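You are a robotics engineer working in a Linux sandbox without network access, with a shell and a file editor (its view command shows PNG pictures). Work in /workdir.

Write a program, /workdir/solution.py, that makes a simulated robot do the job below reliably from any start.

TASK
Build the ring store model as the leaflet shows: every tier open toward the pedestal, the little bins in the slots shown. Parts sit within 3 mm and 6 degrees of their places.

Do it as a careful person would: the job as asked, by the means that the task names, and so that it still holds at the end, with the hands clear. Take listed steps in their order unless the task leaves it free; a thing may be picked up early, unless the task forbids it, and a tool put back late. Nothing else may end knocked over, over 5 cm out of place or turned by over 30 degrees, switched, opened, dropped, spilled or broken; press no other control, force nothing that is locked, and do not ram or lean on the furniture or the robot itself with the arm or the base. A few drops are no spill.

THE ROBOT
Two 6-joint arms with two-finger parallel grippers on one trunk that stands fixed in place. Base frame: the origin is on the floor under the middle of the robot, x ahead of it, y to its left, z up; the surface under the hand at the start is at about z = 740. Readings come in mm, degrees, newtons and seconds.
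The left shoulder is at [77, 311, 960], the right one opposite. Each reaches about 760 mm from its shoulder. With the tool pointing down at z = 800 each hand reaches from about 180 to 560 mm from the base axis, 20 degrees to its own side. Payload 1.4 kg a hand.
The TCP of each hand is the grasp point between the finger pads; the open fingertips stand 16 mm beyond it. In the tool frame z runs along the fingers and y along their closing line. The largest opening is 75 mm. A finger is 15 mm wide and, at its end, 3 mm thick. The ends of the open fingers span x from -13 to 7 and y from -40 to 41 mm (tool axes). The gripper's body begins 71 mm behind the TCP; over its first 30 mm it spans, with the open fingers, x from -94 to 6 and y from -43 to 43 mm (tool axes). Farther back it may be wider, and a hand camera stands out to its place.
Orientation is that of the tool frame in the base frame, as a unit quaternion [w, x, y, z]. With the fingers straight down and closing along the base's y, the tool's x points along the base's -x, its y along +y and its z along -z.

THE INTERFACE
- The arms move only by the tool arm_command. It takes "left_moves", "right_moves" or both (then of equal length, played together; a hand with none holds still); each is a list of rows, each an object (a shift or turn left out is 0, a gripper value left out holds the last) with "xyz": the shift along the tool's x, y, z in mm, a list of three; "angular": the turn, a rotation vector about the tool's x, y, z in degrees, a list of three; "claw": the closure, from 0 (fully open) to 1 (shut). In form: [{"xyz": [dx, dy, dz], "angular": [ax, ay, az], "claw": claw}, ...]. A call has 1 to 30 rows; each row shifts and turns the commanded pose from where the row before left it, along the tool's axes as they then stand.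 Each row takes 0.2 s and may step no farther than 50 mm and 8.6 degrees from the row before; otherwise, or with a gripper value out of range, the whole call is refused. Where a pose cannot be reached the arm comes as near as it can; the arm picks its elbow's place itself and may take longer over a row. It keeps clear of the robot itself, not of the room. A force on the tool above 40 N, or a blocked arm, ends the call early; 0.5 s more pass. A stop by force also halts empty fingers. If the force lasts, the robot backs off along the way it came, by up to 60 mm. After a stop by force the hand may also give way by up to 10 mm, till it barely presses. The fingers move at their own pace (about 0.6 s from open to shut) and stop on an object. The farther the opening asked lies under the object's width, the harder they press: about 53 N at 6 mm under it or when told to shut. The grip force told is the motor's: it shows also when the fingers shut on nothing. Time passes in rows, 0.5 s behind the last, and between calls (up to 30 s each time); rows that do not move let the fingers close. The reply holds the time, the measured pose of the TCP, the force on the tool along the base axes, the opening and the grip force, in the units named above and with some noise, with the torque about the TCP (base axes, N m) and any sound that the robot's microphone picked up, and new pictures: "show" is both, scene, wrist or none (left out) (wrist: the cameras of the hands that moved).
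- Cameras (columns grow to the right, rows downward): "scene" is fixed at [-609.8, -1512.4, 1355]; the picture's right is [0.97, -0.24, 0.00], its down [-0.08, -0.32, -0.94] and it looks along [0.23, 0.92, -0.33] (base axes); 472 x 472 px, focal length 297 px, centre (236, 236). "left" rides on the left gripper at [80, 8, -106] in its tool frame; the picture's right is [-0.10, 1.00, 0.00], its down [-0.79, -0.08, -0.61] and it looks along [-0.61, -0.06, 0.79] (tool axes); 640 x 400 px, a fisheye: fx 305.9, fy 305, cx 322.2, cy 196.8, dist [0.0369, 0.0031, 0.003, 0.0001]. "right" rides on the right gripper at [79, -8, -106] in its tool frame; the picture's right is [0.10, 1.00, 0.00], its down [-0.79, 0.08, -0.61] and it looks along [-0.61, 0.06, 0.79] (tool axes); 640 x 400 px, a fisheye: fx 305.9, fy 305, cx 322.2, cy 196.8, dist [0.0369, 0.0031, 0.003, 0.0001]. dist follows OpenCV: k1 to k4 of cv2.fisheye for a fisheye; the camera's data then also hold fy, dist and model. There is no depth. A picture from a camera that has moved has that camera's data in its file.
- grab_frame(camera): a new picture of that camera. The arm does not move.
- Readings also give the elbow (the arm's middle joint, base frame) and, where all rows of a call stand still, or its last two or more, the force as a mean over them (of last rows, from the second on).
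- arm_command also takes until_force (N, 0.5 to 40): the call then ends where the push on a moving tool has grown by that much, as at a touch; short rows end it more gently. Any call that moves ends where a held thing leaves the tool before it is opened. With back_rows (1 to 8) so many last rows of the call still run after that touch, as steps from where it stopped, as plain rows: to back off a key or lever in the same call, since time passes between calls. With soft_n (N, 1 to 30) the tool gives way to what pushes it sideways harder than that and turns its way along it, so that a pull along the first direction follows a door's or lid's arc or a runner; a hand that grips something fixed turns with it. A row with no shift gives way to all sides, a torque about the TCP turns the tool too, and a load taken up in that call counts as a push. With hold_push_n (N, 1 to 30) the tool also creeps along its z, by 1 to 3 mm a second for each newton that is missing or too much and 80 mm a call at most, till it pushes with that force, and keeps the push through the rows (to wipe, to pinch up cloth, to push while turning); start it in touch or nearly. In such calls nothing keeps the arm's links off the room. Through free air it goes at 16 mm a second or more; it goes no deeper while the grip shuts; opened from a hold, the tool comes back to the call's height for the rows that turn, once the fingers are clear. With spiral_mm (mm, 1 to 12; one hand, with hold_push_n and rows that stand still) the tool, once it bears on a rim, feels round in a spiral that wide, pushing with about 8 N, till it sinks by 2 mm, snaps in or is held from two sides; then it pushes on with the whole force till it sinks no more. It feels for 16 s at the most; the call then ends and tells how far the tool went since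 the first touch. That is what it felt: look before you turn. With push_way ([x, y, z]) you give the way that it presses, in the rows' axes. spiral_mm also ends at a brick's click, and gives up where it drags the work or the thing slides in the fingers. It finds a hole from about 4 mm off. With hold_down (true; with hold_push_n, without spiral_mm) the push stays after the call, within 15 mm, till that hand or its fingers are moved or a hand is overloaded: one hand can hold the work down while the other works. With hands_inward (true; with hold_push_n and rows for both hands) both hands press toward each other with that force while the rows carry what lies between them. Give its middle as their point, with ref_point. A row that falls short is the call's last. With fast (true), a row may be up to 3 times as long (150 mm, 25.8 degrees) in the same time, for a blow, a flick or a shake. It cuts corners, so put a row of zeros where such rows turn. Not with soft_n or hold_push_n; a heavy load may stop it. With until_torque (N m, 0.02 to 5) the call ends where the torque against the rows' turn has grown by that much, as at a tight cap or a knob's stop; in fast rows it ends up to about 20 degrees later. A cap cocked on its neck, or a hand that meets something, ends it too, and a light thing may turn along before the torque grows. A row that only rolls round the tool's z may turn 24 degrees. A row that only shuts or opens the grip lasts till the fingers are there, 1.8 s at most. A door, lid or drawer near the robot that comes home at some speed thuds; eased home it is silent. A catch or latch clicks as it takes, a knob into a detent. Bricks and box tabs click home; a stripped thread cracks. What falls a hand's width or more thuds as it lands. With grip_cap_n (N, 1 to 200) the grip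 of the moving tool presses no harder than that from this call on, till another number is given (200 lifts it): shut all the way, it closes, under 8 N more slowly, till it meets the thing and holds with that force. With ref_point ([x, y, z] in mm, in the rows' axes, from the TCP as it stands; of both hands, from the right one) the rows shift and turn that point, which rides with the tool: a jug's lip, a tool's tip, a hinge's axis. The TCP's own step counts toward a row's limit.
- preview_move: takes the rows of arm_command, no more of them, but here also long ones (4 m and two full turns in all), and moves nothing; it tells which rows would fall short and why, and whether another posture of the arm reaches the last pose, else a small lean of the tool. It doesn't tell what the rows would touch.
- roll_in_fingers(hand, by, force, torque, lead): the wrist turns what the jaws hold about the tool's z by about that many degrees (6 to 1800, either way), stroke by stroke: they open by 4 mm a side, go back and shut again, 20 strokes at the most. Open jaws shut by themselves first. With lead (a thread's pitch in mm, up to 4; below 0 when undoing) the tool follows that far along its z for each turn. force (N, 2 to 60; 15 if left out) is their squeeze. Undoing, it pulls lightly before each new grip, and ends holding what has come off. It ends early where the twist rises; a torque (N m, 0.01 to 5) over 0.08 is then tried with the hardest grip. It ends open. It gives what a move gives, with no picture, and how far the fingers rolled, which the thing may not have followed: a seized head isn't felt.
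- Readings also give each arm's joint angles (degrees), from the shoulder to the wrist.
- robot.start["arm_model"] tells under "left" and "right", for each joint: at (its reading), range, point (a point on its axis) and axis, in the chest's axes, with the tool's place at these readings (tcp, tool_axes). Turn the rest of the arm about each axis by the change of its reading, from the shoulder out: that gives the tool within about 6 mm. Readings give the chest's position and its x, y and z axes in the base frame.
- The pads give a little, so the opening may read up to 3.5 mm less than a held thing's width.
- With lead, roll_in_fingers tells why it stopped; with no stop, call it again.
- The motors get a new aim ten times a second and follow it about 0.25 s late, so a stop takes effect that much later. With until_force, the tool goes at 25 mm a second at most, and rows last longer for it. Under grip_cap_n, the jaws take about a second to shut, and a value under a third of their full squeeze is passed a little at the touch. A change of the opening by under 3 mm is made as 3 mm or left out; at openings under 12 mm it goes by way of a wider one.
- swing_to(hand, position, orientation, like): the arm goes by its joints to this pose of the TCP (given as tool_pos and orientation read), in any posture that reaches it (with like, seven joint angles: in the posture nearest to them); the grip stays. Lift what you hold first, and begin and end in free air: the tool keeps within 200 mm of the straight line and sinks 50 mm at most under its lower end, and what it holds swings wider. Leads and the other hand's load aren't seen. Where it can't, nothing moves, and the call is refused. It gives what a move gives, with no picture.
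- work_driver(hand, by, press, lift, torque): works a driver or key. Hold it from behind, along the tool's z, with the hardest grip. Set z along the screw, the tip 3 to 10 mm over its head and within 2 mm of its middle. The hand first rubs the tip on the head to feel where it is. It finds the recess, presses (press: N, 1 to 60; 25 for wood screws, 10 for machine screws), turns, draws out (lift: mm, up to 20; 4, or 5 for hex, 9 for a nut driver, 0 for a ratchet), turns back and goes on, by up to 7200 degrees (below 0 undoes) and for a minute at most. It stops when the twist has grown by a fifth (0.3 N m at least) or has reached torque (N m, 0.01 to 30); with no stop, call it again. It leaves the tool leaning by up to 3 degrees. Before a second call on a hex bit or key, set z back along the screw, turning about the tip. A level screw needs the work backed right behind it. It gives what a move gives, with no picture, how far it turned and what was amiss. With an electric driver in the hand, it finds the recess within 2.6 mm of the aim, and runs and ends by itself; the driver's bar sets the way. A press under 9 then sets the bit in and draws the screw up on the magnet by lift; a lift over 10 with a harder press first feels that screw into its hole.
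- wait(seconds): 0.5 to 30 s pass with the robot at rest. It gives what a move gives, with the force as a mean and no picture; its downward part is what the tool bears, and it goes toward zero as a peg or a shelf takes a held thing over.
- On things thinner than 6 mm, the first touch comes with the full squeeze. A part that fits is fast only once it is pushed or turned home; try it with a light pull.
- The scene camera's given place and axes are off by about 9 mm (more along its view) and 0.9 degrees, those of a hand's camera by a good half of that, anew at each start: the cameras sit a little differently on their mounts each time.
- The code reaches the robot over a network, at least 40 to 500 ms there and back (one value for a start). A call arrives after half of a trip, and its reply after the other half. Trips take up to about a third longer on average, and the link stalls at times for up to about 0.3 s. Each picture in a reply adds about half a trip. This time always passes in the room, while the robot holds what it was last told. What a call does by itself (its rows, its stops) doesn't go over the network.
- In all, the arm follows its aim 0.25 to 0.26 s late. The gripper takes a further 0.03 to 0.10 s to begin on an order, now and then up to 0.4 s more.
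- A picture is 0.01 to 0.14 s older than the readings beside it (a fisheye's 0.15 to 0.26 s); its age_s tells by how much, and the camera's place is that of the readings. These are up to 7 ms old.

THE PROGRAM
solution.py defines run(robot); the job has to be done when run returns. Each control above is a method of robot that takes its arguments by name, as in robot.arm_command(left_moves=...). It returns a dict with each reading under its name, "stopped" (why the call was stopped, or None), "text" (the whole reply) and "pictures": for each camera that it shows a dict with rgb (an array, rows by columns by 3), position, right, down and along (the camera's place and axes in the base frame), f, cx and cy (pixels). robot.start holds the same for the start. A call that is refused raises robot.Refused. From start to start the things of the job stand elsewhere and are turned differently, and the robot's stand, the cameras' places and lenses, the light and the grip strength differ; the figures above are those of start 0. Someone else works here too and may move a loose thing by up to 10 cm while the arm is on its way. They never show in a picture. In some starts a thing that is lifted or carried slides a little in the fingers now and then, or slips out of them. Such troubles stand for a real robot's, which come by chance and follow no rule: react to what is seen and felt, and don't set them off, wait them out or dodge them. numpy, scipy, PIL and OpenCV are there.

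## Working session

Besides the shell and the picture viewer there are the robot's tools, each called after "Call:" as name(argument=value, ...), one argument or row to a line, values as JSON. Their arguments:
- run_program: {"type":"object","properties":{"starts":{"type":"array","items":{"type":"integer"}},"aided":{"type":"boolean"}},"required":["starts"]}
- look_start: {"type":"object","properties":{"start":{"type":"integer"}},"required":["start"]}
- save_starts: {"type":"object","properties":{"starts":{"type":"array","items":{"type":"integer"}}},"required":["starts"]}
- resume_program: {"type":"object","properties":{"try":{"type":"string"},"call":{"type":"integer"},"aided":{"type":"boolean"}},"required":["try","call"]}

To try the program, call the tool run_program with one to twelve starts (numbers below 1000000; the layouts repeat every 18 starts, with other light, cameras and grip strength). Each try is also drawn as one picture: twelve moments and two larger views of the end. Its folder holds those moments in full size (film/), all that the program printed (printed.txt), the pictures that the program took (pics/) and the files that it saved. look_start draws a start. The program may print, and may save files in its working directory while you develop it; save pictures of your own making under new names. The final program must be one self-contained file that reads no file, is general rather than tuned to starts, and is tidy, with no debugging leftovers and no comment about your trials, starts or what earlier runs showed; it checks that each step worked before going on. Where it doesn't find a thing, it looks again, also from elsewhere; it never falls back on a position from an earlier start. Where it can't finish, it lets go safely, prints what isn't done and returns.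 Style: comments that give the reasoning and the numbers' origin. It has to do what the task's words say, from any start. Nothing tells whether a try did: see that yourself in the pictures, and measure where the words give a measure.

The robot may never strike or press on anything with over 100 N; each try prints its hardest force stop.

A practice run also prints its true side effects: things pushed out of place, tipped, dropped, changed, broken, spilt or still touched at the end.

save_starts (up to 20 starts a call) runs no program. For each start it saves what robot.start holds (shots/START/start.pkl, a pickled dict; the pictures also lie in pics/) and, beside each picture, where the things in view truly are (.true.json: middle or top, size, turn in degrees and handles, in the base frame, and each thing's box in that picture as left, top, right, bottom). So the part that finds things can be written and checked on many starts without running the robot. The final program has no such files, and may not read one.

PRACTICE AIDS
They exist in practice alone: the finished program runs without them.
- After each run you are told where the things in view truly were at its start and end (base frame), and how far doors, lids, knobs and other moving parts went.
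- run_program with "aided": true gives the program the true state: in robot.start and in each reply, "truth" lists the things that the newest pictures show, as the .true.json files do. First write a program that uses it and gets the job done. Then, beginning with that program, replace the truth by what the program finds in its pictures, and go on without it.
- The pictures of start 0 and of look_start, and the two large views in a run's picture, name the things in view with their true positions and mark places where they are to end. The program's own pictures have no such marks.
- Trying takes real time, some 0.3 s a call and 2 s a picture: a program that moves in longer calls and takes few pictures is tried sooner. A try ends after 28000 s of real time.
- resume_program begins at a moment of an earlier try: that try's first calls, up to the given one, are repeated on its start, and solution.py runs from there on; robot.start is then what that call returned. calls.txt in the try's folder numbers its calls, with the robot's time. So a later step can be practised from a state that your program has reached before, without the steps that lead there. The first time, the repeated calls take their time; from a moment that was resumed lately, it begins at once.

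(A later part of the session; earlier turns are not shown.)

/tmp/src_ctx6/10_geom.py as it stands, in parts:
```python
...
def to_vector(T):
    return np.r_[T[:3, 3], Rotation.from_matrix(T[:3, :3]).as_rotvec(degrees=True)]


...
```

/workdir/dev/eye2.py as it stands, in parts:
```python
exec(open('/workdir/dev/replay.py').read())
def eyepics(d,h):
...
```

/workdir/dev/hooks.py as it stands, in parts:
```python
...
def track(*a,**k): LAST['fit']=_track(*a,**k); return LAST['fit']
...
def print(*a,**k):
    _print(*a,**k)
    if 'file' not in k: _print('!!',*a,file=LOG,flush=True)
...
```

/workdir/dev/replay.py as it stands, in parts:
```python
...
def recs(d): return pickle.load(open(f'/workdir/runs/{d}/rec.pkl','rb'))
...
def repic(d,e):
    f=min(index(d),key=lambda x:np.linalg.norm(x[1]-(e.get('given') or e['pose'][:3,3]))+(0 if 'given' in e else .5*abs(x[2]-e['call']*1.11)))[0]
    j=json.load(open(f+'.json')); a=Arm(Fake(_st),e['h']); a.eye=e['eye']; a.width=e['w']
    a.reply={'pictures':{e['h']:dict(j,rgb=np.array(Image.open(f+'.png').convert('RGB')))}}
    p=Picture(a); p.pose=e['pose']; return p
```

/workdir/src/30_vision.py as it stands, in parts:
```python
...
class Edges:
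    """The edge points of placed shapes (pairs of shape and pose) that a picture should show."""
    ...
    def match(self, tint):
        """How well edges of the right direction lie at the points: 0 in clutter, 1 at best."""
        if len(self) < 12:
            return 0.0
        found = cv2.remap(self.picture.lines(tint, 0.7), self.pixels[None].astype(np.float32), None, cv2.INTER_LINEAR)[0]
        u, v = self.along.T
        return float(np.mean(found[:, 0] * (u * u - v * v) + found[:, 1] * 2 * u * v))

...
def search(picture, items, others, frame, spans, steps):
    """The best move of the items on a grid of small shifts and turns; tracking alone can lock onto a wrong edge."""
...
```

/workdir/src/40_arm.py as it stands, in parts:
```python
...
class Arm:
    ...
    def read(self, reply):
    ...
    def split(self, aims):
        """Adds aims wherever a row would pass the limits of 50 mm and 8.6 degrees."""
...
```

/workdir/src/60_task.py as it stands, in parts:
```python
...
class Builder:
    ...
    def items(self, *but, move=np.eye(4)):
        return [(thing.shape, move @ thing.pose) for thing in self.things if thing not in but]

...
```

```bash
cd /workdir && cat dev/rect.py | head -60; echo ------; cat dev/rect2.py | head -60; ls -t /tmp/*.png /tmp/*.jpg 2>/dev/null | tail -40; grep -l -i leaflet dev/*.py
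```

```text
exec(open('/workdir/dev/dev.py').read())
f='runs/005_start3/pics/003_right.png'
j=json.load(open(f[:-3]+'json')); im=cv2.imread(f)
K=np.array([[j['f'],0,j['cx']],[0,j['fy'],j['cy']],[0,0,1]]);D=np.array(j['dist'])
c=np.array([[534,119],[1073,168],[1042,607],[451,531]],float)
px=(c+.5)/4.5-.5+[150,230]; px=np.array([639,399])-px
n=cv2.fisheye.undistortPoints(px[None],K,D)[0]
H=cv2.getPerspectiveTransform(np.float32([[-140,110],[140,110],[140,-110],[-140,-110]]),np.float32(n))
k=4
xs,ys=np.meshgrid(np.arange(-150,150,1/k),np.arange(120,-120,-1/k))
p=cv2.perspectiveTransform(np.dstack([xs,ys]).reshape(1,-1,2),H)
u=cv2.fisheye.distortPoints(p,K,D).reshape(*xs.shape,2).astype(np.float32)
r=cv2.remap(im,u[...,0],u[...,1],cv2.INTER_CUBIC); r=np.clip(r*1.5,0,255).astype(np.uint8)
def pl(P,col):
    q=np.stack([(P[:,0]+150)*k,(120-P[:,1])*k],1); cv2.polylines(r,[np.int32(q*16)],True,col,1,cv2.LINE_AA,4)
for t in range(3):
    T=tower_place(t,0)
    pl(apply(T,[[-33.1,-39.7,0],[33.1,-39.7,0],[33.1,26.5,0],[-33.1,26.5,0]]),(0,0,255))
    pl(apply(T@shift(0,-9,0),[[-18.6,-28,0],[18.6,-28,0],[18.6,28,0],[-18.6,28,0]]),(0,255,0))
    for x,y in STUDS: pl(apply(T,ring(2,0,x,y)),(255,0,255))
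pl(apply(RING,ring(25.2,0)),(0,0,255)); pl(apply(SIGN_PLACE,[[-29.6,-8.9,0],[29.6,-8.9,0],[29.6,8.9,0],[-29.6,8.9,0]]),(0,255,0))
cv2.imwrite('pics/a.png',r)
------
exec(open('/workdir/dev/dev.py').read())
from scipy.optimize import minimize
k=4; xs,ys=np.meshgrid(np.arange(-150,150,1/k),np.arange(120,-120,-1/k))
def rect(f,c):
    j=json.load(open(f[:-3]+'json')); im=cv2.imread(f).astype(np.float32)
    K=np.array([[j['f'],0,j['cx']],[0,j['fy'],j['cy']],[0,0,1]]);D=np.array(j['dist'])
    n=cv2.fisheye.undistortPoints(np.array(c,float)[None],K,D)[0]
    H=cv2.getPerspectiveTransform(np.float32([[-140,110],[140,110],[140,-110],[-140,-110]]),np.float32(n))
    u=cv2.fisheye.distortPoints(cv2.perspectiveTransform(np.dstack([xs,ys]).reshape(1,-1,2),H),K,D).reshape(*xs.shape,2).astype(np.float32)
    return cv2.remap(im,u[...,0],u[...,1],cv2.INTER_CUBIC)
c=np.array([[534,119],[1073,168],[1042,607],[451,531]],float); px=np.array([639,399])-((c+.5)/4.5-.5+[150,230])
r=rect('runs/005_start3/pics/003_right.png',px)
def prof(T,x0,x1):
    y=np.arange(-48,34,.25); X,Y=np.meshgrid(np.linspace(x0,x1,15),y); P=apply(T,np.dstack([X,Y,0*X]))
    return y,cv2.remap(r,((P[...,0]+150)*k).astype(np.float32),((120-P[...,1])*k).astype(np.float32),cv2.INTER_LINEAR).mean(1)
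def profx(T,y0,y1):
    x=np.arange(-40,40,.25); Y,X=np.meshgrid(np.linspace(y0,y1,15),x); P=apply(T,np.dstack([X,Y,0*X]))
    return x,cv2.remap(r,((P[...,0]+150)*k).astype(np.float32),((120-P[...,1])*k).astype(np.float32),cv2.INTER_LINEAR).mean(1)
def cross(x,v): 
    v=v-(v.max()+np.percentile(v,20))/2; i=np.flatnonzero(v[:-1]*v[1:]<0); return (x[i]+.25*v[i]/(v[i]-v[i+1])).round(1)
for t in range(3):
    T=tower_place(t,0); y,p=prof(T,-10,10); x,q=profx(T,-25,5)
    print('tower',t,'blue y',cross(y,p[:,0]-p[:,2]),'blue x',cross(x,q[:,0]-q[:,2]),'beam',cross(y,p[:,2]-p[:,0]))
    g=p.sum(1); m=(y>-44)&(y<-31); print('   profile',dict(zip(y[m][::4],g[m][::4].round())).values())
    y2,a=prof(T,21,31); _,b=prof(T,-31,-21); Y=(a+b)@[-1.1,.7,.7]; w=(Y-np.median(Y)).clip(0)*(np.abs(y2+39.7)<4); print('   yellow',(w*y2).sum()/w.sum())
    y2,a=prof(T,23,26); _,b=prof(T,-26,-23); print('   white',cross(y2,(a+b)[:,0]))
    x,q=profx(T,-32,-26); m=(x>10)&(x<26); print('   side',((q.sum(1)+q.sum(1)[::-1])/2)[m][::4].round())
/tmp/a.jpg
dev/ends.py
dev/good1.py
dev/resurvey.py
dev/tfind.py
dev/tplan.py
dev/tright.py
```

```bash
cd /workdir && python dev/rect.py && python dev/rect2.py
```

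```text
tower 0 blue y [-34.5  11.2] blue x [-14.5  14.1] beam [13.2 28.7]
   profile dict_values([np.float32(169.0), np.float32(183.0), np.float32(197.0), np.float32(204.0), np.float32(197.0), np.float32(178.0), np.float32(154.0), np.float32(135.0), np.float32(129.0), np.float32(137.0), np.float32(158.0), np.float32(183.0), np.float32(204.0)])
   yellow nan
   white [-14.4  12.3]
   side [217. 206. 189. 166. 144. 129. 123. 121. 123. 129. 137. 150. 164. 173. 178. 178.]
tower 1 blue y [-33.9  11.7] blue x [-14.9  14.1] beam [13.7 29.3]
   profile dict_values([np.float32(187.0), np.float32(213.0), np.float32(236.0), np.float32(241.0), np.float32(225.0), np.float32(201.0), np.float32(177.0), np.float32(156.0), np.float32(145.0), np.float32(148.0), np.float32(168.0), np.float32(201.0), np.float32(231.0)])
   yellow nan
   white [-14.7  12. ]
   side [247. 240. 220. 186. 157. 146. 152. 160. 167. 176. 185. 194. 201. 202. 201. 200.]
tower 2 blue y [-34.1  11. ] blue x [-15.5  15.1] beam [12.8 29. ]
   profile dict_values([np.float32(184.0), np.float32(199.0), np.float32(218.0), np.float32(222.0), np.float32(204.0), np.float32(174.0), np.float32(147.0), np.float32(129.0), np.float32(128.0), np.float32(144.0), np.float32(175.0), np.float32(208.0), np.float32(233.0)])
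   yellow nan
   white [-14.7  11.5]
   side [243. 235. 217. 194. 172. 160. 160. 168. 174. 172. 173. 182. 192. 198. 200. 201.]/workdir/dev/rect2.py:25: RuntimeWarning: invalid value encountered in scalar divide
  y2,a=prof(T,21,31); _,b=prof(T,-31,-21); Y=(a+b)@[-1.1,.7,.7]; w=(Y-np.median(Y)).clip(0)*(np.abs(y2+39.7)<4); print('   yellow',(w*y2).sum()/w.sum())
```

View /workdir/pics/a.png

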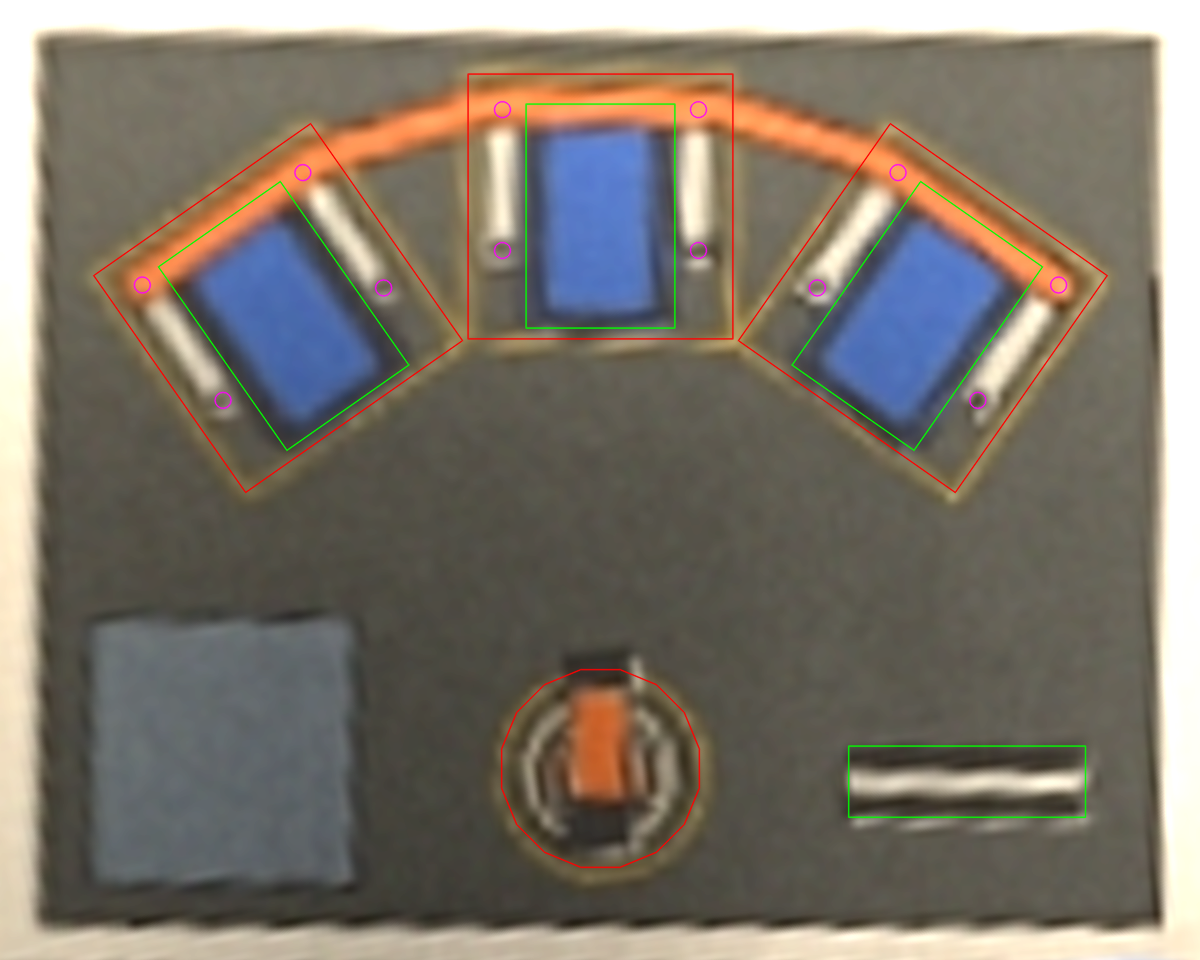

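```bash
cd /workdir && cat dev/replay.py; echo -----; cat dev/hooks.py; echo -----; cat dev/dev.py | head -60; echo ----; cat dev/stat.py; cat dev/stub.py; ls runs/043_start61 ; ls runs/043_start61/st | head -50
```

```text
exec(open('/workdir/dev/dev.py').read())
from PIL import Image
_st=pickle.load(open('/workdir/shots/0/start.pkl','rb'))
def recs(d): return pickle.load(open(f'/workdir/runs/{d}/rec.pkl','rb'))
@lru_cache(None)
def index(d): return [(f[:-5],np.array(json.load(open(f))['position']),int(os.path.basename(f).split('_')[0])) for f in glob.glob(f'/workdir/runs/{d}/pics/*t.json')]
def repic(d,e):
    f=min(index(d),key=lambda x:np.linalg.norm(x[1]-(e.get('given') or e['pose'][:3,3]))+(0 if 'given' in e else .5*abs(x[2]-e['call']*1.11)))[0]
    j=json.load(open(f+'.json')); a=Arm(Fake(_st),e['h']); a.eye=e['eye']; a.width=e['w']
    a.reply={'pictures':{e['h']:dict(j,rgb=np.array(Image.open(f+'.png').convert('RGB')))}}
    p=Picture(a); p.pose=e['pose']; return p
-----
# dev wrapper: logging, overlays, state saving
exec(open('/workdir/dev/dev.py').read())
LOG=open('log.txt','w'); IMS=[]; CALLS=[0]; T0=time.time()
def log(*a): print(*a,file=LOG,flush=True)
class Counting:
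    def __init__(s,r): s.r=r; s.start=r.start; s.Refused=r.Refused
    def __getattr__(s,n):
        f=getattr(s.r,n)
        def g(**k):
            CALLS[0]+=1; r=f(**k); x=[l for l in r['text'].split('\n') if not l.startswith(('left_','right_','chest','t:','left j','right j','stops so far','head pan'))]
            if x: log('    call',CALLS[0],x)
            return r
        return g
def gname(arm,g):
    H=g.hand; return f"{arm.name[0].upper()}w{g.width}y{wrap(yaw_of(H@rot(1,180))):.0f}p{np.arcsin(-H[2,0])/RAD:.0f}{'' if np.allclose(H,g.pick) else 'S'}"
def wrapm(cls,name,after=None,before=None):
    f=getattr(cls,name)
    def g(s,*a,**k):
        b=before(s,*a,**k) if before else None
        r=f(s,*a,**k)
        if after: after(s,r,b,*a,**k)
        return r
    setattr(cls,name,g)
def state(b):
    return dict(call=CALLS[0],steps=b.steps and [[tuple(p) for p in s] for s in b.steps],things=[(t.kind,t.pose,t.place,[]) for t in b.things],table=b.planner.table,
        arms=[{k:getattr(a,k) for k in('errors','eye','sag','way','aim')} for a in b.arms])
def restore(b,S):
    CALLS[0]=S['call']; b.steps=[[Place(*p) for p in s] for s in S['steps']]
    for k,T,p,f in S['things']: t=Thing(k,T); t.place,t.failed=p,f; b.things.append(t)
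    b.base=b.things[0]; b.planner=Planner(b.arms,b.things,[Thing(p.kind,b.base.pose@p.pose) for s in b.steps for p in s]); b.planner.table=S['table']
    for a,d in zip(b.arms,S['arms']): a.__dict__.update(d)
NM=[0]
def flush():
    if IMS: os.makedirs('m',exist_ok=True); mosaic(IMS[-16:],4,f'm/{NM[0]:03d}.jpg'); IMS.clear()
def pre_carry(b,m):
    flush(); NM[0]=CALLS[0]; os.makedirs('st',exist_ok=True); pickle.dump(state(b),open(f'st/{CALLS[0]}.pkl','wb'))
    log(f"== call {CALLS[0]} real {time.time()-T0:.0f} {m.thing.kind} {to_vector(m.thing.pose)[[0,1,5]].round()} {gname(m.arm,m.grasp)} cost {m.cost:.1f} -> {m.place or to_vector(m.goal)[[0,1,5]].round()} {m.kind[len(m.thing.part):]}")
wrapm(Builder,'carry',before=pre_carry)
def shot(p,groups,text,crop='1.7'): IMS.append(label(draw(p,groups,crop,380),f'{CALLS[0]} {text}'))
REC=[]
def rec(b,p,tag,**k): REC.append(dict(tag=tag,call=p.call,given=p.given,h=p.arm.name,pose=p.pose,eye=p.arm.eye,w=p.arm.width,things=[(t.kind,t.pose,t.place) for t in b.things],**k))
_pi=Picture.__init__
def pinit(p,arm): _pi(p,arm); p.call=CALLS[0]; p.given=[round(float(x),1) for x in arm.reply['pictures'][arm.name]['position']]; p.width=arm.width
Picture.__init__=pinit
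_sight=Builder.sight
def sight(b,p,t,off):
    old=t.pose; rec(b,p,'sight',i=b.things.index(t),off=off)
    try: return _sight(b,p,t,off)
    finally:
        m=match(p,t.kind,t.pose,b.items(t)); log(f'  sight {m:.2f} moved',to_vector(inverse(old)@t.pose)[[0,1,2,5]].round(1)); shot(p,[([t.item],b.items(t))],f'sight {m:.2f}','1.7' if m>.25 else '4')
Builder.sight=sight
LAST={}
def post_load(b,r,old,p,others): LAST['load']=(match(p,p.arm.load.kind,p.hand@p.arm.held,others),to_vector(p.arm.held@inverse(old))); rec(b,p,'load',i=b.things.index(p.arm.load),old=old,held=p.arm.held); r or shot(p,[([(p.arm.load.shape,p.hand@p.arm.held)],[])],f"load {LAST['load'][0]:.2f}",'2.5')
wrapm(Builder,'sight_load',post_load,lambda b,p,o:p.arm.held)
_track=track
def track(*a,**k): LAST['fit']=_track(*a,**k); return LAST['fit']
def post_site(b,site,_,p,goal,others,*x):
    built=[(t.shape,site@t.pose) for t in b.things if t.place or t is b.base]; score=Edges(p,built,others).match('grey'); a=p.arm; rec(b,p,'site',goal=goal,site=site); LAST['site']=site,score
    if a.load:
        rel=to_vector(inverse(site@goal)@others[0][1]).round(1); log(f"  {CALLS[0]} rel {rel} site {to_vector(inverse(goal)@site@goal)[:3].round(1)} {score:.2f} load {LAST['load'][0]:.2f} {LAST['load'][1][[0,2,4]].round(1)} f {a.force.round()}")
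        shot(p,[(others,built),(built,others)],f'{rel[:3]}')
wrapm(Builder,'sight_site',post_site)
wrapm(Offset,'__init__',lambda o,r,_,k,g,T:LAST.__setitem__('off',((o.aside,o.highest,o.turn),to_vector(inverse(g)@T))))
def post_sits(b,r,_,p,t,goal,site,n):
    log('  sits',r,np.array(LAST['off'][0]).round(1),LAST['off'][1][[0,1,2,5]].round(1),f"site {LAST['site'][1]:.2f}"); shot(p,[([t.item],[(Shape([box(-900,900,-900,900,-900,900)],spacing=900),t.pose)])],f'done {r}','2.2')
wrapm(Builder,'sits',post_sits)
_print=print
def print(*a,**k):
    _print(*a,**k)
    if 'file' not in k: _print('!!',*a,file=LOG,flush=True)
wrapm(Arm,'grip',lambda a,r,_,o,**k:log('  grip',o,a.width,a.reply[a.name+'_finger_force']))
_cand=candidates
def candidates(kind,count,pictures,known,area):
    t=time.time(); r=_cand(kind,count,pictures,known,area)
    if SEEK[0] and r: x=max(r,key=lambda t:t.match); log(f'   cand {kind} {to_vector(x.pose)[[0,1,2,5]].round()} {x.match:.2f} n{len(x.sightings)} {time.time()-t:.0f}s')
    return r
SEEK=[0]
def post_seek(b,t,_,part,near=None):
    SEEK[0]=0; log(f' seek {part} {CALLS[0]} ->',t and (t.kind,to_vector(t.pose)[[0,1,2,5]].round(),round(t.match,2)))
    for s in t.sightings if t else (): shot(s.picture,[([(t.shape,s.pose)],b.items(t))],f'seek {s.match:.2f}','2.5')
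wrapm(Builder,'seek',post_seek,lambda b,*a,**k:SEEK.__setitem__(0,1))
def dev_run(robot,resume=None,then=None):
    b=Builder(Counting(robot))
    try:
        if resume: restore(b,pickle.load(open(resume,'rb')))
        else:
            b.survey(); log('survey',round(time.time()-T0),[(t.kind,round(t.match,2)) for t in b.things])
        (then or Builder.build)(b)
    except Exception as e:
        import traceback; log(traceback.format_exc()); print('EXC',repr(e))
    pickle.dump(REC,open('rec.pkl','wb')); flush(); import resource; print('calls',CALLS[0],'MB',resource.getrusage(0).ru_maxrss//1024,'real',round(time.time()-T0),'missing',[p.name for s in b.steps for p in b.missing(s)][:3])
TRACE=[]
_cmd=Arm.command
def command(a,aims,opening=None,look=False,**k):
    e=dict(call=CALLS[0]+1,h=a.name,q0=a.q.copy(),aim0=a.aim.copy(),aims=np.array(aims),lag=a.sag.copy(),way=a.way.copy(),share=a.errors[6:12].copy(),load=a.load and a.load.kind,by=sys._getframe(1).f_code.co_name); TRACE.append(e)
    try: return _cmd(a,aims,opening,look,**k)
    finally: e.update(q=a.q.copy(),f=a.force.copy(),w=a.width)
Arm.command=command
_dev_run=dev_run
def dev_run(*a,**k):
    _dev_run(*a,**k); pickle.dump(TRACE,open('trace.pkl','wb'))
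-----
import os; os.environ["OMP_NUM_THREADS"]=os.environ["OPENBLAS_NUM_THREADS"]="1"
import glob,pickle,json,sys,os,time
for _f in sorted(glob.glob('/workdir/src/[1-9]*.py')): exec(compile(open(_f).read(),_f,'exec'))
exec(open('/workdir/dev/draw.py').read())
class Fake:
    def __init__(s,r): s.start=r
def truth(s):
    th={}
    for f in glob.glob(f'/workdir/shots/{s%18}/pics/*.true.json'):
        for t in json.load(open(f))['things']: th[(t['name'],tuple(t['centre']))]=t
    out=[]
    for t in th.values():
        k=t['name'].split()[1]; T=upright(*t['centre'][:2],PLATE_Z if k=='base' else TABLE_Z,t['yaw'])
        out.append((k,T@shift(0,5.5,0) if k=='tier' else T))
    return out
def loadsurvey(d):
    L=pickle.load(open(d+'/survey.pkl','rb')); st=pickle.load(open('/workdir/shots/0/start.pkl','rb')); arms={h:Arm(Fake(st),h) for h in SIDES}
    def pic(e):
        a=arms[e['h']]; a.q=e['q']; a.aim=e['q']+e['lag']; a.width=e['w']; a.reply={'pictures':{e['h']:e['pic']}}; return Picture(a)
    P=[pic(e) for e in L[2:]]
    for a in arms.values(): a.eyescore=calibrate_eye(a,[p for p in P if p.arm is a])
    return arms,P
SURV={int(d.split('start')[1]):d for d in sorted(glob.glob('/workdir/runs/*')) if os.path.exists(d+'/survey.pkl')}
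def calibrated(s):
    arms,P=loadsurvey(SURV[s]); arms=list(arms.values()); S=[x for x in map(sight_base,P) if x]
    base=Thing('base',levelled(max(S,key=lambda x:x.count).pose,PLATE_Z),S); m=calibrate(arms,[base],P); return arms,P,base,m
cv2.setNumThreads(1)
----
import sys,re,glob,pickle
for d in sorted(sum([glob.glob(f'/workdir/runs/{a}*') for a in sys.argv[1:]],[])):
    L=open(d+'/log.txt').read().split('== call ')[1:]; out=[]
    try: T=pickle.load(open(d+'/trace.pkl','rb'))
    except Exception: continue
    starts=[int(b.split()[0]) for b in L]+[10**6]
    for b,a,e in zip(L,starts,starts[1:]):
        h=b.split('\n')[0]; m=re.match(r'\d+ real \d+ (.*?) \[.*\] (\S+) cost (\S+) -> (.*)',h)
        n=len(re.findall(r'\n  sight',b)); rel=len(re.findall(r' rel ',b))
        down=sum(1 for t,u in zip(T[1:],T) if a<t['call']<=e and t['by']=='go_on' and t['load'] and u['by']!='go_on')
        g=re.sub(r'y-?\d+','',m[2]); s=re.findall(r'Setback: (.*)\.',b)
        out.append(f"{a}:{m[1][:2]}{'>' if m[4].startswith('[') else ''}{g}"+(f'/p{n//2}' if n>3 else '')+(f'/d{down}' if down>1 else '')+(f'/r{rel}' if rel>2*down+3 else '')+('!' if s else ''))
    print(d.split('/')[-1],' '.join(out))
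exec(open('/workdir/dev/hooks.py').read())
def run(robot): dev_run(robot)
calls.txt
film
film.png
log.txt
m
pics
printed.txt
rec.pkl
solution.py
st
trace.pkl
107.pkl
121.pkl
144.pkl
161.pkl
179.pkl
198.pkl
212.pkl
227.pkl
245.pkl
258.pkl
274.pkl
287.pkl
306.pkl
333.pkl
34.pkl
357.pkl
370.pkl
393.pkl
409.pkl
426.pkl
443.pkl
48.pkl
67.pkl
86.pkl
```

```bash
cd /workdir && cat > dev/binchk.py <<'EOF'
exec(open('/workdir/dev/replay.py').read())
import re
out=[]
for d in sys.argv[1:]:
    R=[e for e in recs(d) if e['tag']=='site']
    final=R[-1]['things']
    log=open(f'/workdir/runs/{d}/log.txt').read().split('== call ')[1:]
    sits={}
    for b in log:
        m=re.search(r'-> (bin \d of the \w+ tower)',b.split('\n')[0]); s=re.findall(r'sits True \[.*?\] \[(.*?)\]',b)
        if m and s: sits[m[1]]=np.array(s[-1].split(),float)
    data={}
    for e in R:
        bins=[(k,T,pl) for k,T,pl in e['things'] if pl and k=='bin']
        if not bins: continue
        p=None
        for k,T,pl in bins:
            eye=e['pose'][:3,3]
            if np.linalg.norm(eye-T[:3,3])>260: continue
            if p is None: p=repic(d,e)
            site=e['site']
            others=[(SHAPES[k2],site@T2) for k2,T2,pl2 in e['things'] if (pl2 or k2=='base') and pl2!=pl]
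            l=[x for x in recs_cache if x['tag']=='load' and x['call']==e['call']] if 0 else []
            # held load
            G=site@T
            E=Edges(p,[(SHAPES['bin'],G)],others)
            if len(E)<60: continue
            # local site: tiers near the bin
            near=[o for o in others if np.linalg.norm(o[1][:2,3]-G[:2,3])<30 and o[0] is SHAPES['tier']]
            rest=[o for o in others if not any(o is n for n in near)]+[(SHAPES['bin'],G)]
            f0=track(p,near,rest,G,(2,2,.7,.2,.2,.3),(3,2,2))
            f=track(p,[(SHAPES['bin'],G)],others,G,(3,3,.5,.2,.2,4),(5,3,2))
            m=match(p,'bin',f.move@G,others)
            if m<.55: continue
            data.setdefault(pl,[]).append(np.r_[to_vector(inverse(G)@f.move@G)[[0,1,5]],to_vector(inverse(G)@inverse(f0.move)@f.move@G)[[0,1]],m,e['h']=='left',e['call']])
    for pl,v in data.items():
        v=np.array(v); 
        if pl in sits and len(v)>2:
            med=np.median(v,0); print(d,pl,'sits',sits[pl][[0,1,3]],'later',med[:3].round(1),'vs tower',med[3:5].round(1),'sd',v[:,:2].std(0).round(1),'n',len(v),flush=True); out.append(np.r_[sits[pl][[0,1,3]],med[:5]])
pickle.dump(out,open(f'/tmp/binchk_{sys.argv[1]}.pkl','wb'))
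EOF
(python dev/binchk.py 043_start56 043_start57 043_start58 041_start48 041_start49 > /tmp/b1.txt 2>&1 &) ; python dev/binchk.py 043_start59 043_start60 043_start61 041_start50 041_start52 > /tmp/b2.txt 2>&1; sleep 20; cat /tmp/b1.txt /tmp/b2.txt
```

```text
043_start56 bin 1 of the right tower sits [ 0.4  1.6 -0.7] later [ 0.5  0.4 -0.6] vs tower [0.5 0.2] sd [0.1 0.2] n 8
043_start56 bin 2 of the right tower sits [ 0.4  1.8 -0.4] later [ 0.2  0.6 -0.6] vs tower [-0.2  0.5] sd [0.3 0.3] n 16
043_start56 bin 2 of the middle tower sits [ 0.6  1.4 -0.9] later [ 0.5 -0.1 -0.8] vs tower [ 0.7 -0.1] sd [0.2 0.5] n 14
043_start56 bin 3 of the left tower sits [-0.1 -0.3 -0.6] later [-0.1 -0.3 -0.3] vs tower [-0.2 -0.8] sd [0.4 0.3] n 8
043_start56 bin 3 of the right tower sits [-1.5  0.2 -0.8] later [-1.3 -1.2 -0.7] vs tower [-1.4 -1.4] sd [0.3 0.3] n 12
043_start57 bin 1 of the right tower sits [ 0.5  0.1 -1.6] later [ 0.5 -0.4 -1. ] vs tower [0.5 0. ] sd [0.1 0.1] n 8
043_start57 bin 2 of the right tower sits [ 0.2 -0.7 -0.5] later [ 0.1 -0.5 -0.1] vs tower [ 0.1 -1.2] sd [0.1 0.4] n 13
043_start57 bin 1 of the left tower sits [ 1.  -0.2  0.4] later [ 0.8 -0.8  0.1] vs tower [ 0.8 -0.7] sd [0.4 0.4] n 13
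043_start57 bin 2 of the middle tower sits [-0.2 -0.2 -0.1] later [-0.2 -0.1 -0.7] vs tower [-0.2  0.2] sd [0.2 0.4] n 12
043_start57 bin 3 of the right tower sits [-0.1  0.  -0.4] later [ 0.  -1.5 -0.8] vs tower [ 0.2 -1.7] sd [0.1 0.4] n 5
043_start57 bin 3 of the left tower sits [ 0.4 -1.   0.9] later [ 0.3 -1.1  0.7] vs tower [ 0.3 -0.7] sd [0.2 0.2] n 8
043_start57 bin 3 of the middle tower sits [-0.4  0.6  0.1] later [-0.8 -0.  -0. ] vs tower [-0.7  0.1] sd [0.5 0.2] n 12
043_start58 bin 1 of the left tower sits [ 0.1  0.4 -0.7] later [ 0.  -0.2 -0.8] vs tower [0.2 0.1] sd [0.2 0.1] n 18
043_start58 bin 1 of the right tower sits [ 0.4 -0.4 -1.3] later [ 0.2 -1.1 -0.9] vs tower [ 0.2 -0.9] sd [0.2 0.4] n 21
043_start58 bin 2 of the right tower sits [-1.2  1.1 -0.1] later [-1.   0.4 -0.2] vs tower [-1.1  0.8] sd [0.1 0.2] n 20
043_start58 bin 2 of the middle tower sits [ 0.2 -0.2 -0.7] later [ 0.1  0.5 -0.3] vs tower [0.1 0.2] sd [0.2 0.1] n 22
043_start58 bin 3 of the left tower sits [ 0.1 -1.1 -0.1] later [ 0.2 -1.2 -0.1] vs tower [-0. -1.] sd [0.5 0.2] n 19
043_start58 bin 3 of the right tower sits [ 0.6  0.  -1.4] later [ 0.5  0.3 -1.4] vs tower [ 0.6 -0.1] sd [0. 0.] n 7
043_start58 bin 3 of the middle tower sits [-0.5  0.9 -1.4] later [-1.1  0.9 -0.6] vs tower [-1.9  0.6] sd [0.7 0.2] n 13
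041_start48 bin 1 of the left tower sits [-0.3 -0.6 -0.7] later [-0.4 -0.8 -0.4] vs tower [-0.3 -1.3] sd [0.3 0.2] n 15
041_start48 bin 1 of the right tower sits [ 0.8 -1.2 -0.6] later [ 0.9 -1.7  0.5] vs tower [ 1.2 -1.2] sd [0.3 0.3] n 12
041_start48 bin 2 of the right tower sits [-0.4 -1.2 -0.1] later [-0.4 -1.   0. ] vs tower [-0.6 -1.8] sd [0.3 0.4] n 14
041_start48 bin 2 of the middle tower sits [ 1.  -0.6 -0.6] later [ 1.4 -1.1 -0.5] vs tower [ 1.1 -1. ] sd [0.1 0.3] n 17
041_start48 bin 3 of the right tower sits [1.3 0.9 1.1] later [1.2 0.5 1.1] vs tower [1.5 1.1] sd [0.2 0.1] n 10
041_start48 bin 3 of the middle tower sits [ 0.5 -0.9  0.1] later [ 0.3 -0.6 -0.3] vs tower [ 0.3 -0.8] sd [0.3 0.6] n 11
041_start49 bin 1 of the right tower sits [-1.6  1.2 -1. ] later [-1.3  0.3 -0.6] vs tower [-1.3  0.1] sd [0.4 1. ] n 23
041_start49 bin 1 of the left tower sits [ 0.8 -0.4 -1.1] later [ 0.6 -0.5 -1. ] vs tower [ 0.7 -0.5] sd [0.3 0.1] n 27
041_start49 bin 2 of the right tower sits [-0.5  1.5 -0.8] later [-0.6  0.8 -0.9] vs tower [-0.5  1.2] sd [0.3 0.2] n 27
041_start49 bin 2 of the middle tower sits [ 0.3 -0.3 -0.2] later [ 0.4 -0.7 -0.1] vs tower [ 0.5 -0.5] sd [0.5 0.3] n 23
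041_start49 bin 3 of the left tower sits [ 0.1 -1.1  0.2] later [ 0.1 -0.1  0.5] vs tower [0.1 0.1] sd [0.7 0.3] n 16
041_start49 bin 3 of the right tower sits [-1.   1.1 -0.4] later [-0.8  0.6 -0.4] vs tower [-0.7  1.1] sd [0.3 0.5] n 17
041_start49 bin 3 of the middle tower sits [ 1.2 -0.8  0. ] later [ 0.9 -1.1 -0.1] vs tower [ 0.8 -0.8] sd [0.4 0.3] n 9
043_start59 bin 1 of the right tower sits [ 0.2 -0.2 -0.1] later [ 0.4 -0.9 -0.4] vs tower [ 0.4 -1. ] sd [1.  0.7] n 14
043_start59 bin 1 of the left tower sits [ 0.4  0.2 -0.3] later [0.1 0.8 0.2] vs tower [0.3 0.8] sd [0.2 0.2] n 13
043_start59 bin 2 of the right tower sits [-0.3  1.1 -0.1] later [-0.2  0.4 -0.2] vs tower [-0.4  0.3] sd [0.2 0.4] n 8
043_start59 bin 2 of the middle tower sits [-0.3 -0.2 -0.4] later [-0.1 -0.7 -0. ] vs tower [ 0.  -0.6] sd [0.4 0.2] n 17
043_start59 bin 3 of the middle tower sits [-0.4 -0.1  0.6] later [-0.2 -0.3  0.7] vs tower [-0.2 -0.2] sd [0.3 0.2] n 18
043_start59 bin 3 of the right tower sits [-0.9  0.5 -0.7] later [-0.5  0.3 -0.3] vs tower [-0.7 -0.2] sd [0.2 0.5] n 7
043_start59 bin 3 of the left tower sits [ 0.1  0.1 -0.8] later [ 1.1 -0.3 -0.8] vs tower [ 0.3 -0. ] sd [0.4 0.3] n 7
043_start60 bin 1 of the right tower sits [ 1.1 -0.6 -0.8] later [ 0.9 -0.8 -0.5] vs tower [ 1.2 -0.2] sd [0.2 0.3] n 12
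043_start60 bin 1 of the left tower sits [-0.5 -0.9  1. ] later [-0.7 -1.2  0.6] vs tower [-0.7 -1.4] sd [0.3 0.2] n 12
043_start60 bin 2 of the right tower sits [-0.6 -1.  -0.8] later [-0.5 -0.7 -0.8] vs tower [-0.7 -1.1] sd [0.1 0.3] n 11
043_start60 bin 2 of the middle tower sits [ 0.9 -0.7  0.3] later [ 0.7 -1.4  0.2] vs tower [ 0.9 -1.2] sd [0.2 0.3] n 28
043_start60 bin 3 of the right tower sits [ 1.   0.7 -0.4] later [ 0.8  0.5 -0.4] vs tower [1. 1.] sd [0.2 0.1] n 10
043_start60 bin 3 of the left tower sits [0.9 1.  0.6] later [0.6 1.  0.5] vs tower [0.8 0.7] sd [0.2 0.4] n 12
043_start60 bin 3 of the middle tower sits [ 0.6 -0.6  1.1] later [-0.2 -1.2  0.3] vs tower [-0.8 -1.3] sd [0.6 0.3] n 7
043_start61 bin 1 of the right tower sits [ 0.7 -0.6 -0.7] later [ 0.6 -1.  -0.7] vs tower [ 0.8 -0.9] sd [0.2 0.3] n 30
043_start61 bin 1 of the left tower sits [-0.5 -0.2 -0.6] later [-0.3 -1.  -0.7] vs tower [-0.4 -0.9] sd [0.3 0.1] n 12
043_start61 bin 2 of the right tower sits [-1.  -0.2 -1.5] later [-0.7  0.2 -1.1] vs tower [-1.  -0.3] sd [0.2 0.2] n 23
043_start61 bin 2 of the middle tower sits [ 0.9 -0.2 -0.9] later [ 1.2 -0.2 -1. ] vs tower [ 1.3 -0.2] sd [0.3 0.2] n 29
043_start61 bin 3 of the right tower sits [-1.   1.1  0. ] later [-1.   0.6 -0.3] vs tower [-0.9  1.5] sd [0.2 0.1] n 7
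043_start61 bin 3 of the middle tower sits [ 0.3 -1.2  0.1] later [ 0.2 -0.9  0.4] vs tower [ 0.3 -1.1] sd [0.5 0.4] n 14
043_start61 bin 3 of the left tower sits [-1.3  0.7 -0.9] later [-1.   1.1 -0.6] vs tower [-1.   1.7] sd [0.3 0.7] n 8
041_start50 bin 1 of the right tower sits [-0.7  0.7 -0.4] later [-0.5 -0.1 -0.1] vs tower [-0.7  0.3] sd [0.8 0.2] n 20
041_start50 bin 1 of the left tower sits [ 0.4 -0.7 -0.5] later [ 0.3 -1.5 -0.6] vs tower [ 0.3 -1.1] sd [0.1 0.2] n 14
041_start50 bin 2 of the right tower sits [ 0.   0.1 -0.4] later [ 0.  -0.4 -0.3] vs tower [ 0.  -0.1] sd [0.2 0.2] n 13
041_start50 bin 2 of the middle tower sits [-1.3  0.5 -0.2] later [-1.3  1.2  0. ] vs tower [-1.3  0.8] sd [0.1 0.1] n 17
041_start50 bin 3 of the right tower sits [-0.1 -0.1 -0.9] later [-0.  -0.7 -0.9] vs tower [-0.1 -1.4] sd [0.1 0.4] n 13
041_start50 bin 3 of the middle tower sits [-0.8  1.4  1.1] later [-0.9  0.9  1.1] vs tower [-0.9  1.5] sd [0.2 0.1] n 8
041_start52 bin 1 of the right tower sits [ 0.5  0.6 -0.5] later [ 0.5  0.1 -0.2] vs tower [0.6 0.2] sd [0.3 0.2] n 7
041_start52 bin 1 of the left tower sits [-0.2  1.  -0.4] later [-0.1  0.9 -0.2] vs tower [-0.1  0.8] sd [0.1 0.2] n 23
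041_start52 bin 2 of the right tower sits [-0.8  1.   0.1] later [-0.6  0.5  0.3] vs tower [-0.6  1.2] sd [0.1 0.1] n 15
041_start52 bin 2 of the middle tower sits [ 0.1  0.9 -0.6] later [-0.   1.1 -0.7] vs tower [0.  0.7] sd [0.2 0.4] n 23
041_start52 bin 3 of the right tower sits [ 0.1 -0.3 -0.4] later [-0.1 -0.8 -0.2] vs tower [0.2 0.1] sd [0.1 0.2] n 20
041_start52 bin 3 of the middle tower sits [ 0.9 -0.8 -0.3] later [ 0.4 -0.3 -0.4] vs tower [0.6 0.5] sd [0.4 0.5] n 12
```

```bash
cd /workdir && grep -n -B8 -A14 "not where it was" runs/043_start60/log.txt | cut -c1-170 | head -70; ls runs/043_start60/m | tr '\n' ' '
```

```text
126-  grip 0 56.6 20.4
127-  235 rel [ 5.8  2.7 40.4 -1.8  0.2 -1.5] site [-1.3  1.2  2.8] 0.58 load 0.58 [-1.1 -0.8  0.4] f [10.  5.  1.]
128-  239 rel [-1.6  1.8 10.3  0.6  0.9  0. ] site [-1.   0.8  2.8] 0.56 load 0.58 [-0.   0.1  0. ] f [1. 0. 2.]
129-  240 rel [ 0.5  0.7 -0.7 -0.  -0.2 -0.2] site [-1.3  0.5  2.7] 0.58 load 0.58 [ 0.  -0.1  0.1] f [ 1. -1.  4.]
130-  grip 74 73.6 0.2
131-  sits True [ 1.4 -1.3  0.1] [ 0.7  1.1 -1.4 -0.1] site 0.56
132-== call 243 real 454 tier [476. 358. 145.] Lw58y-90p10 cost 1.5 -> [350. 200. -15.] 
133-  sight 0.05 moved [ 0. -0.  0.  0.]
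134:!! Setback: a tier is not where it was.
135-   cand tier [446. 409. 740. 144.] 0.48 n4 1s
136-   cand tier on its left [ 447.  410.  740. -125.] 0.24 n4 1s
137-   cand tier on its right [442. 407. 740.  55.] 0.22 n4 1s
138-   cand tier on its front [431. 387. 740. -36.] 0.16 n4 1s
139-   cand tier on its back [442. 414. 740. -32.] 0.23 n4 1s
140-   cand tier upside down [452. 413. 740. -36.] 0.53 n4 1s
141- seek tier 251 -> ('tier upside down', array([452., 413., 740., -36.]), 0.53)
142-== call 251 real 503 tier upside down [452. 413. -36.] Lw58y90p30 cost 4.0 -> [430. 410.  15.]  on its front
143-  sight 0.33 moved [-1.4 -3.6 -5.6  0.2]
144-  sight 0.36 moved [-0.2 -1.1 -0.3  0.5]
145-  grip 0 57.4 18.0
146-  grip 74 74.4 0.1
147-  sight 0.03 moved [ 0.  0.  0. -0.]
148:!! Setback: a tier is not where it was.
149-   cand tier [424. 427. 740. 107.] 0.16 n4 1s
150-   cand tier on its left [425. 416. 740.  67.] 0.08 n4 1s
151-   cand tier on its right [ 437.  445.  740. -173.] 0.12 n4 1s
152-   cand tier on its front [ 430.  421.  740. -164.] 0.47 n4 1s
153-   cand tier on its back [428. 427. 740.  21.] 0.29 n4 1s
154-   cand tier upside down [434. 428. 740. 108.] 0.23 n4 2s
155- seek tier 271 -> ('tier on its front', array([ 430.,  421.,  740., -164.]), 0.47)
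156-== call 271 real 549 tier on its front [ 430.  421. -164.] Lw58y-90p-30 cost 2.7 -> [430. 410.  30.] 
157-  sight 0.42 moved [ 3.2 -2.6 -0.8  0.5]
158-  sight 0.42 moved [-0.5  0.1  0.5 -0.1]
159-  grip 0 57.5 20.3
160-  grip 74 74.5 0.0
161-  sight 0.39 moved [ -1.9 -12.   -4.4   1. ]
162-== call 283 real 567 tier [433. 399.  31.] Lw44y0p30 cost 1.9 -> tier 3 of the middle tower 
000.jpg 026.jpg 039.jpg 058.jpg 078.jpg 092.jpg 109.jpg 123.jpg 144.jpg 163.jpg 181.jpg 194.jpg 211.jpg 224.jpg 243.jpg 251.jpg 271.jpg 283.jpg 306.jpg 319.jpg 335.jpg 347.jpg 369.jpg 381.jpg 403.jpg 426.jpg 442.jpg 457.jpg 
```

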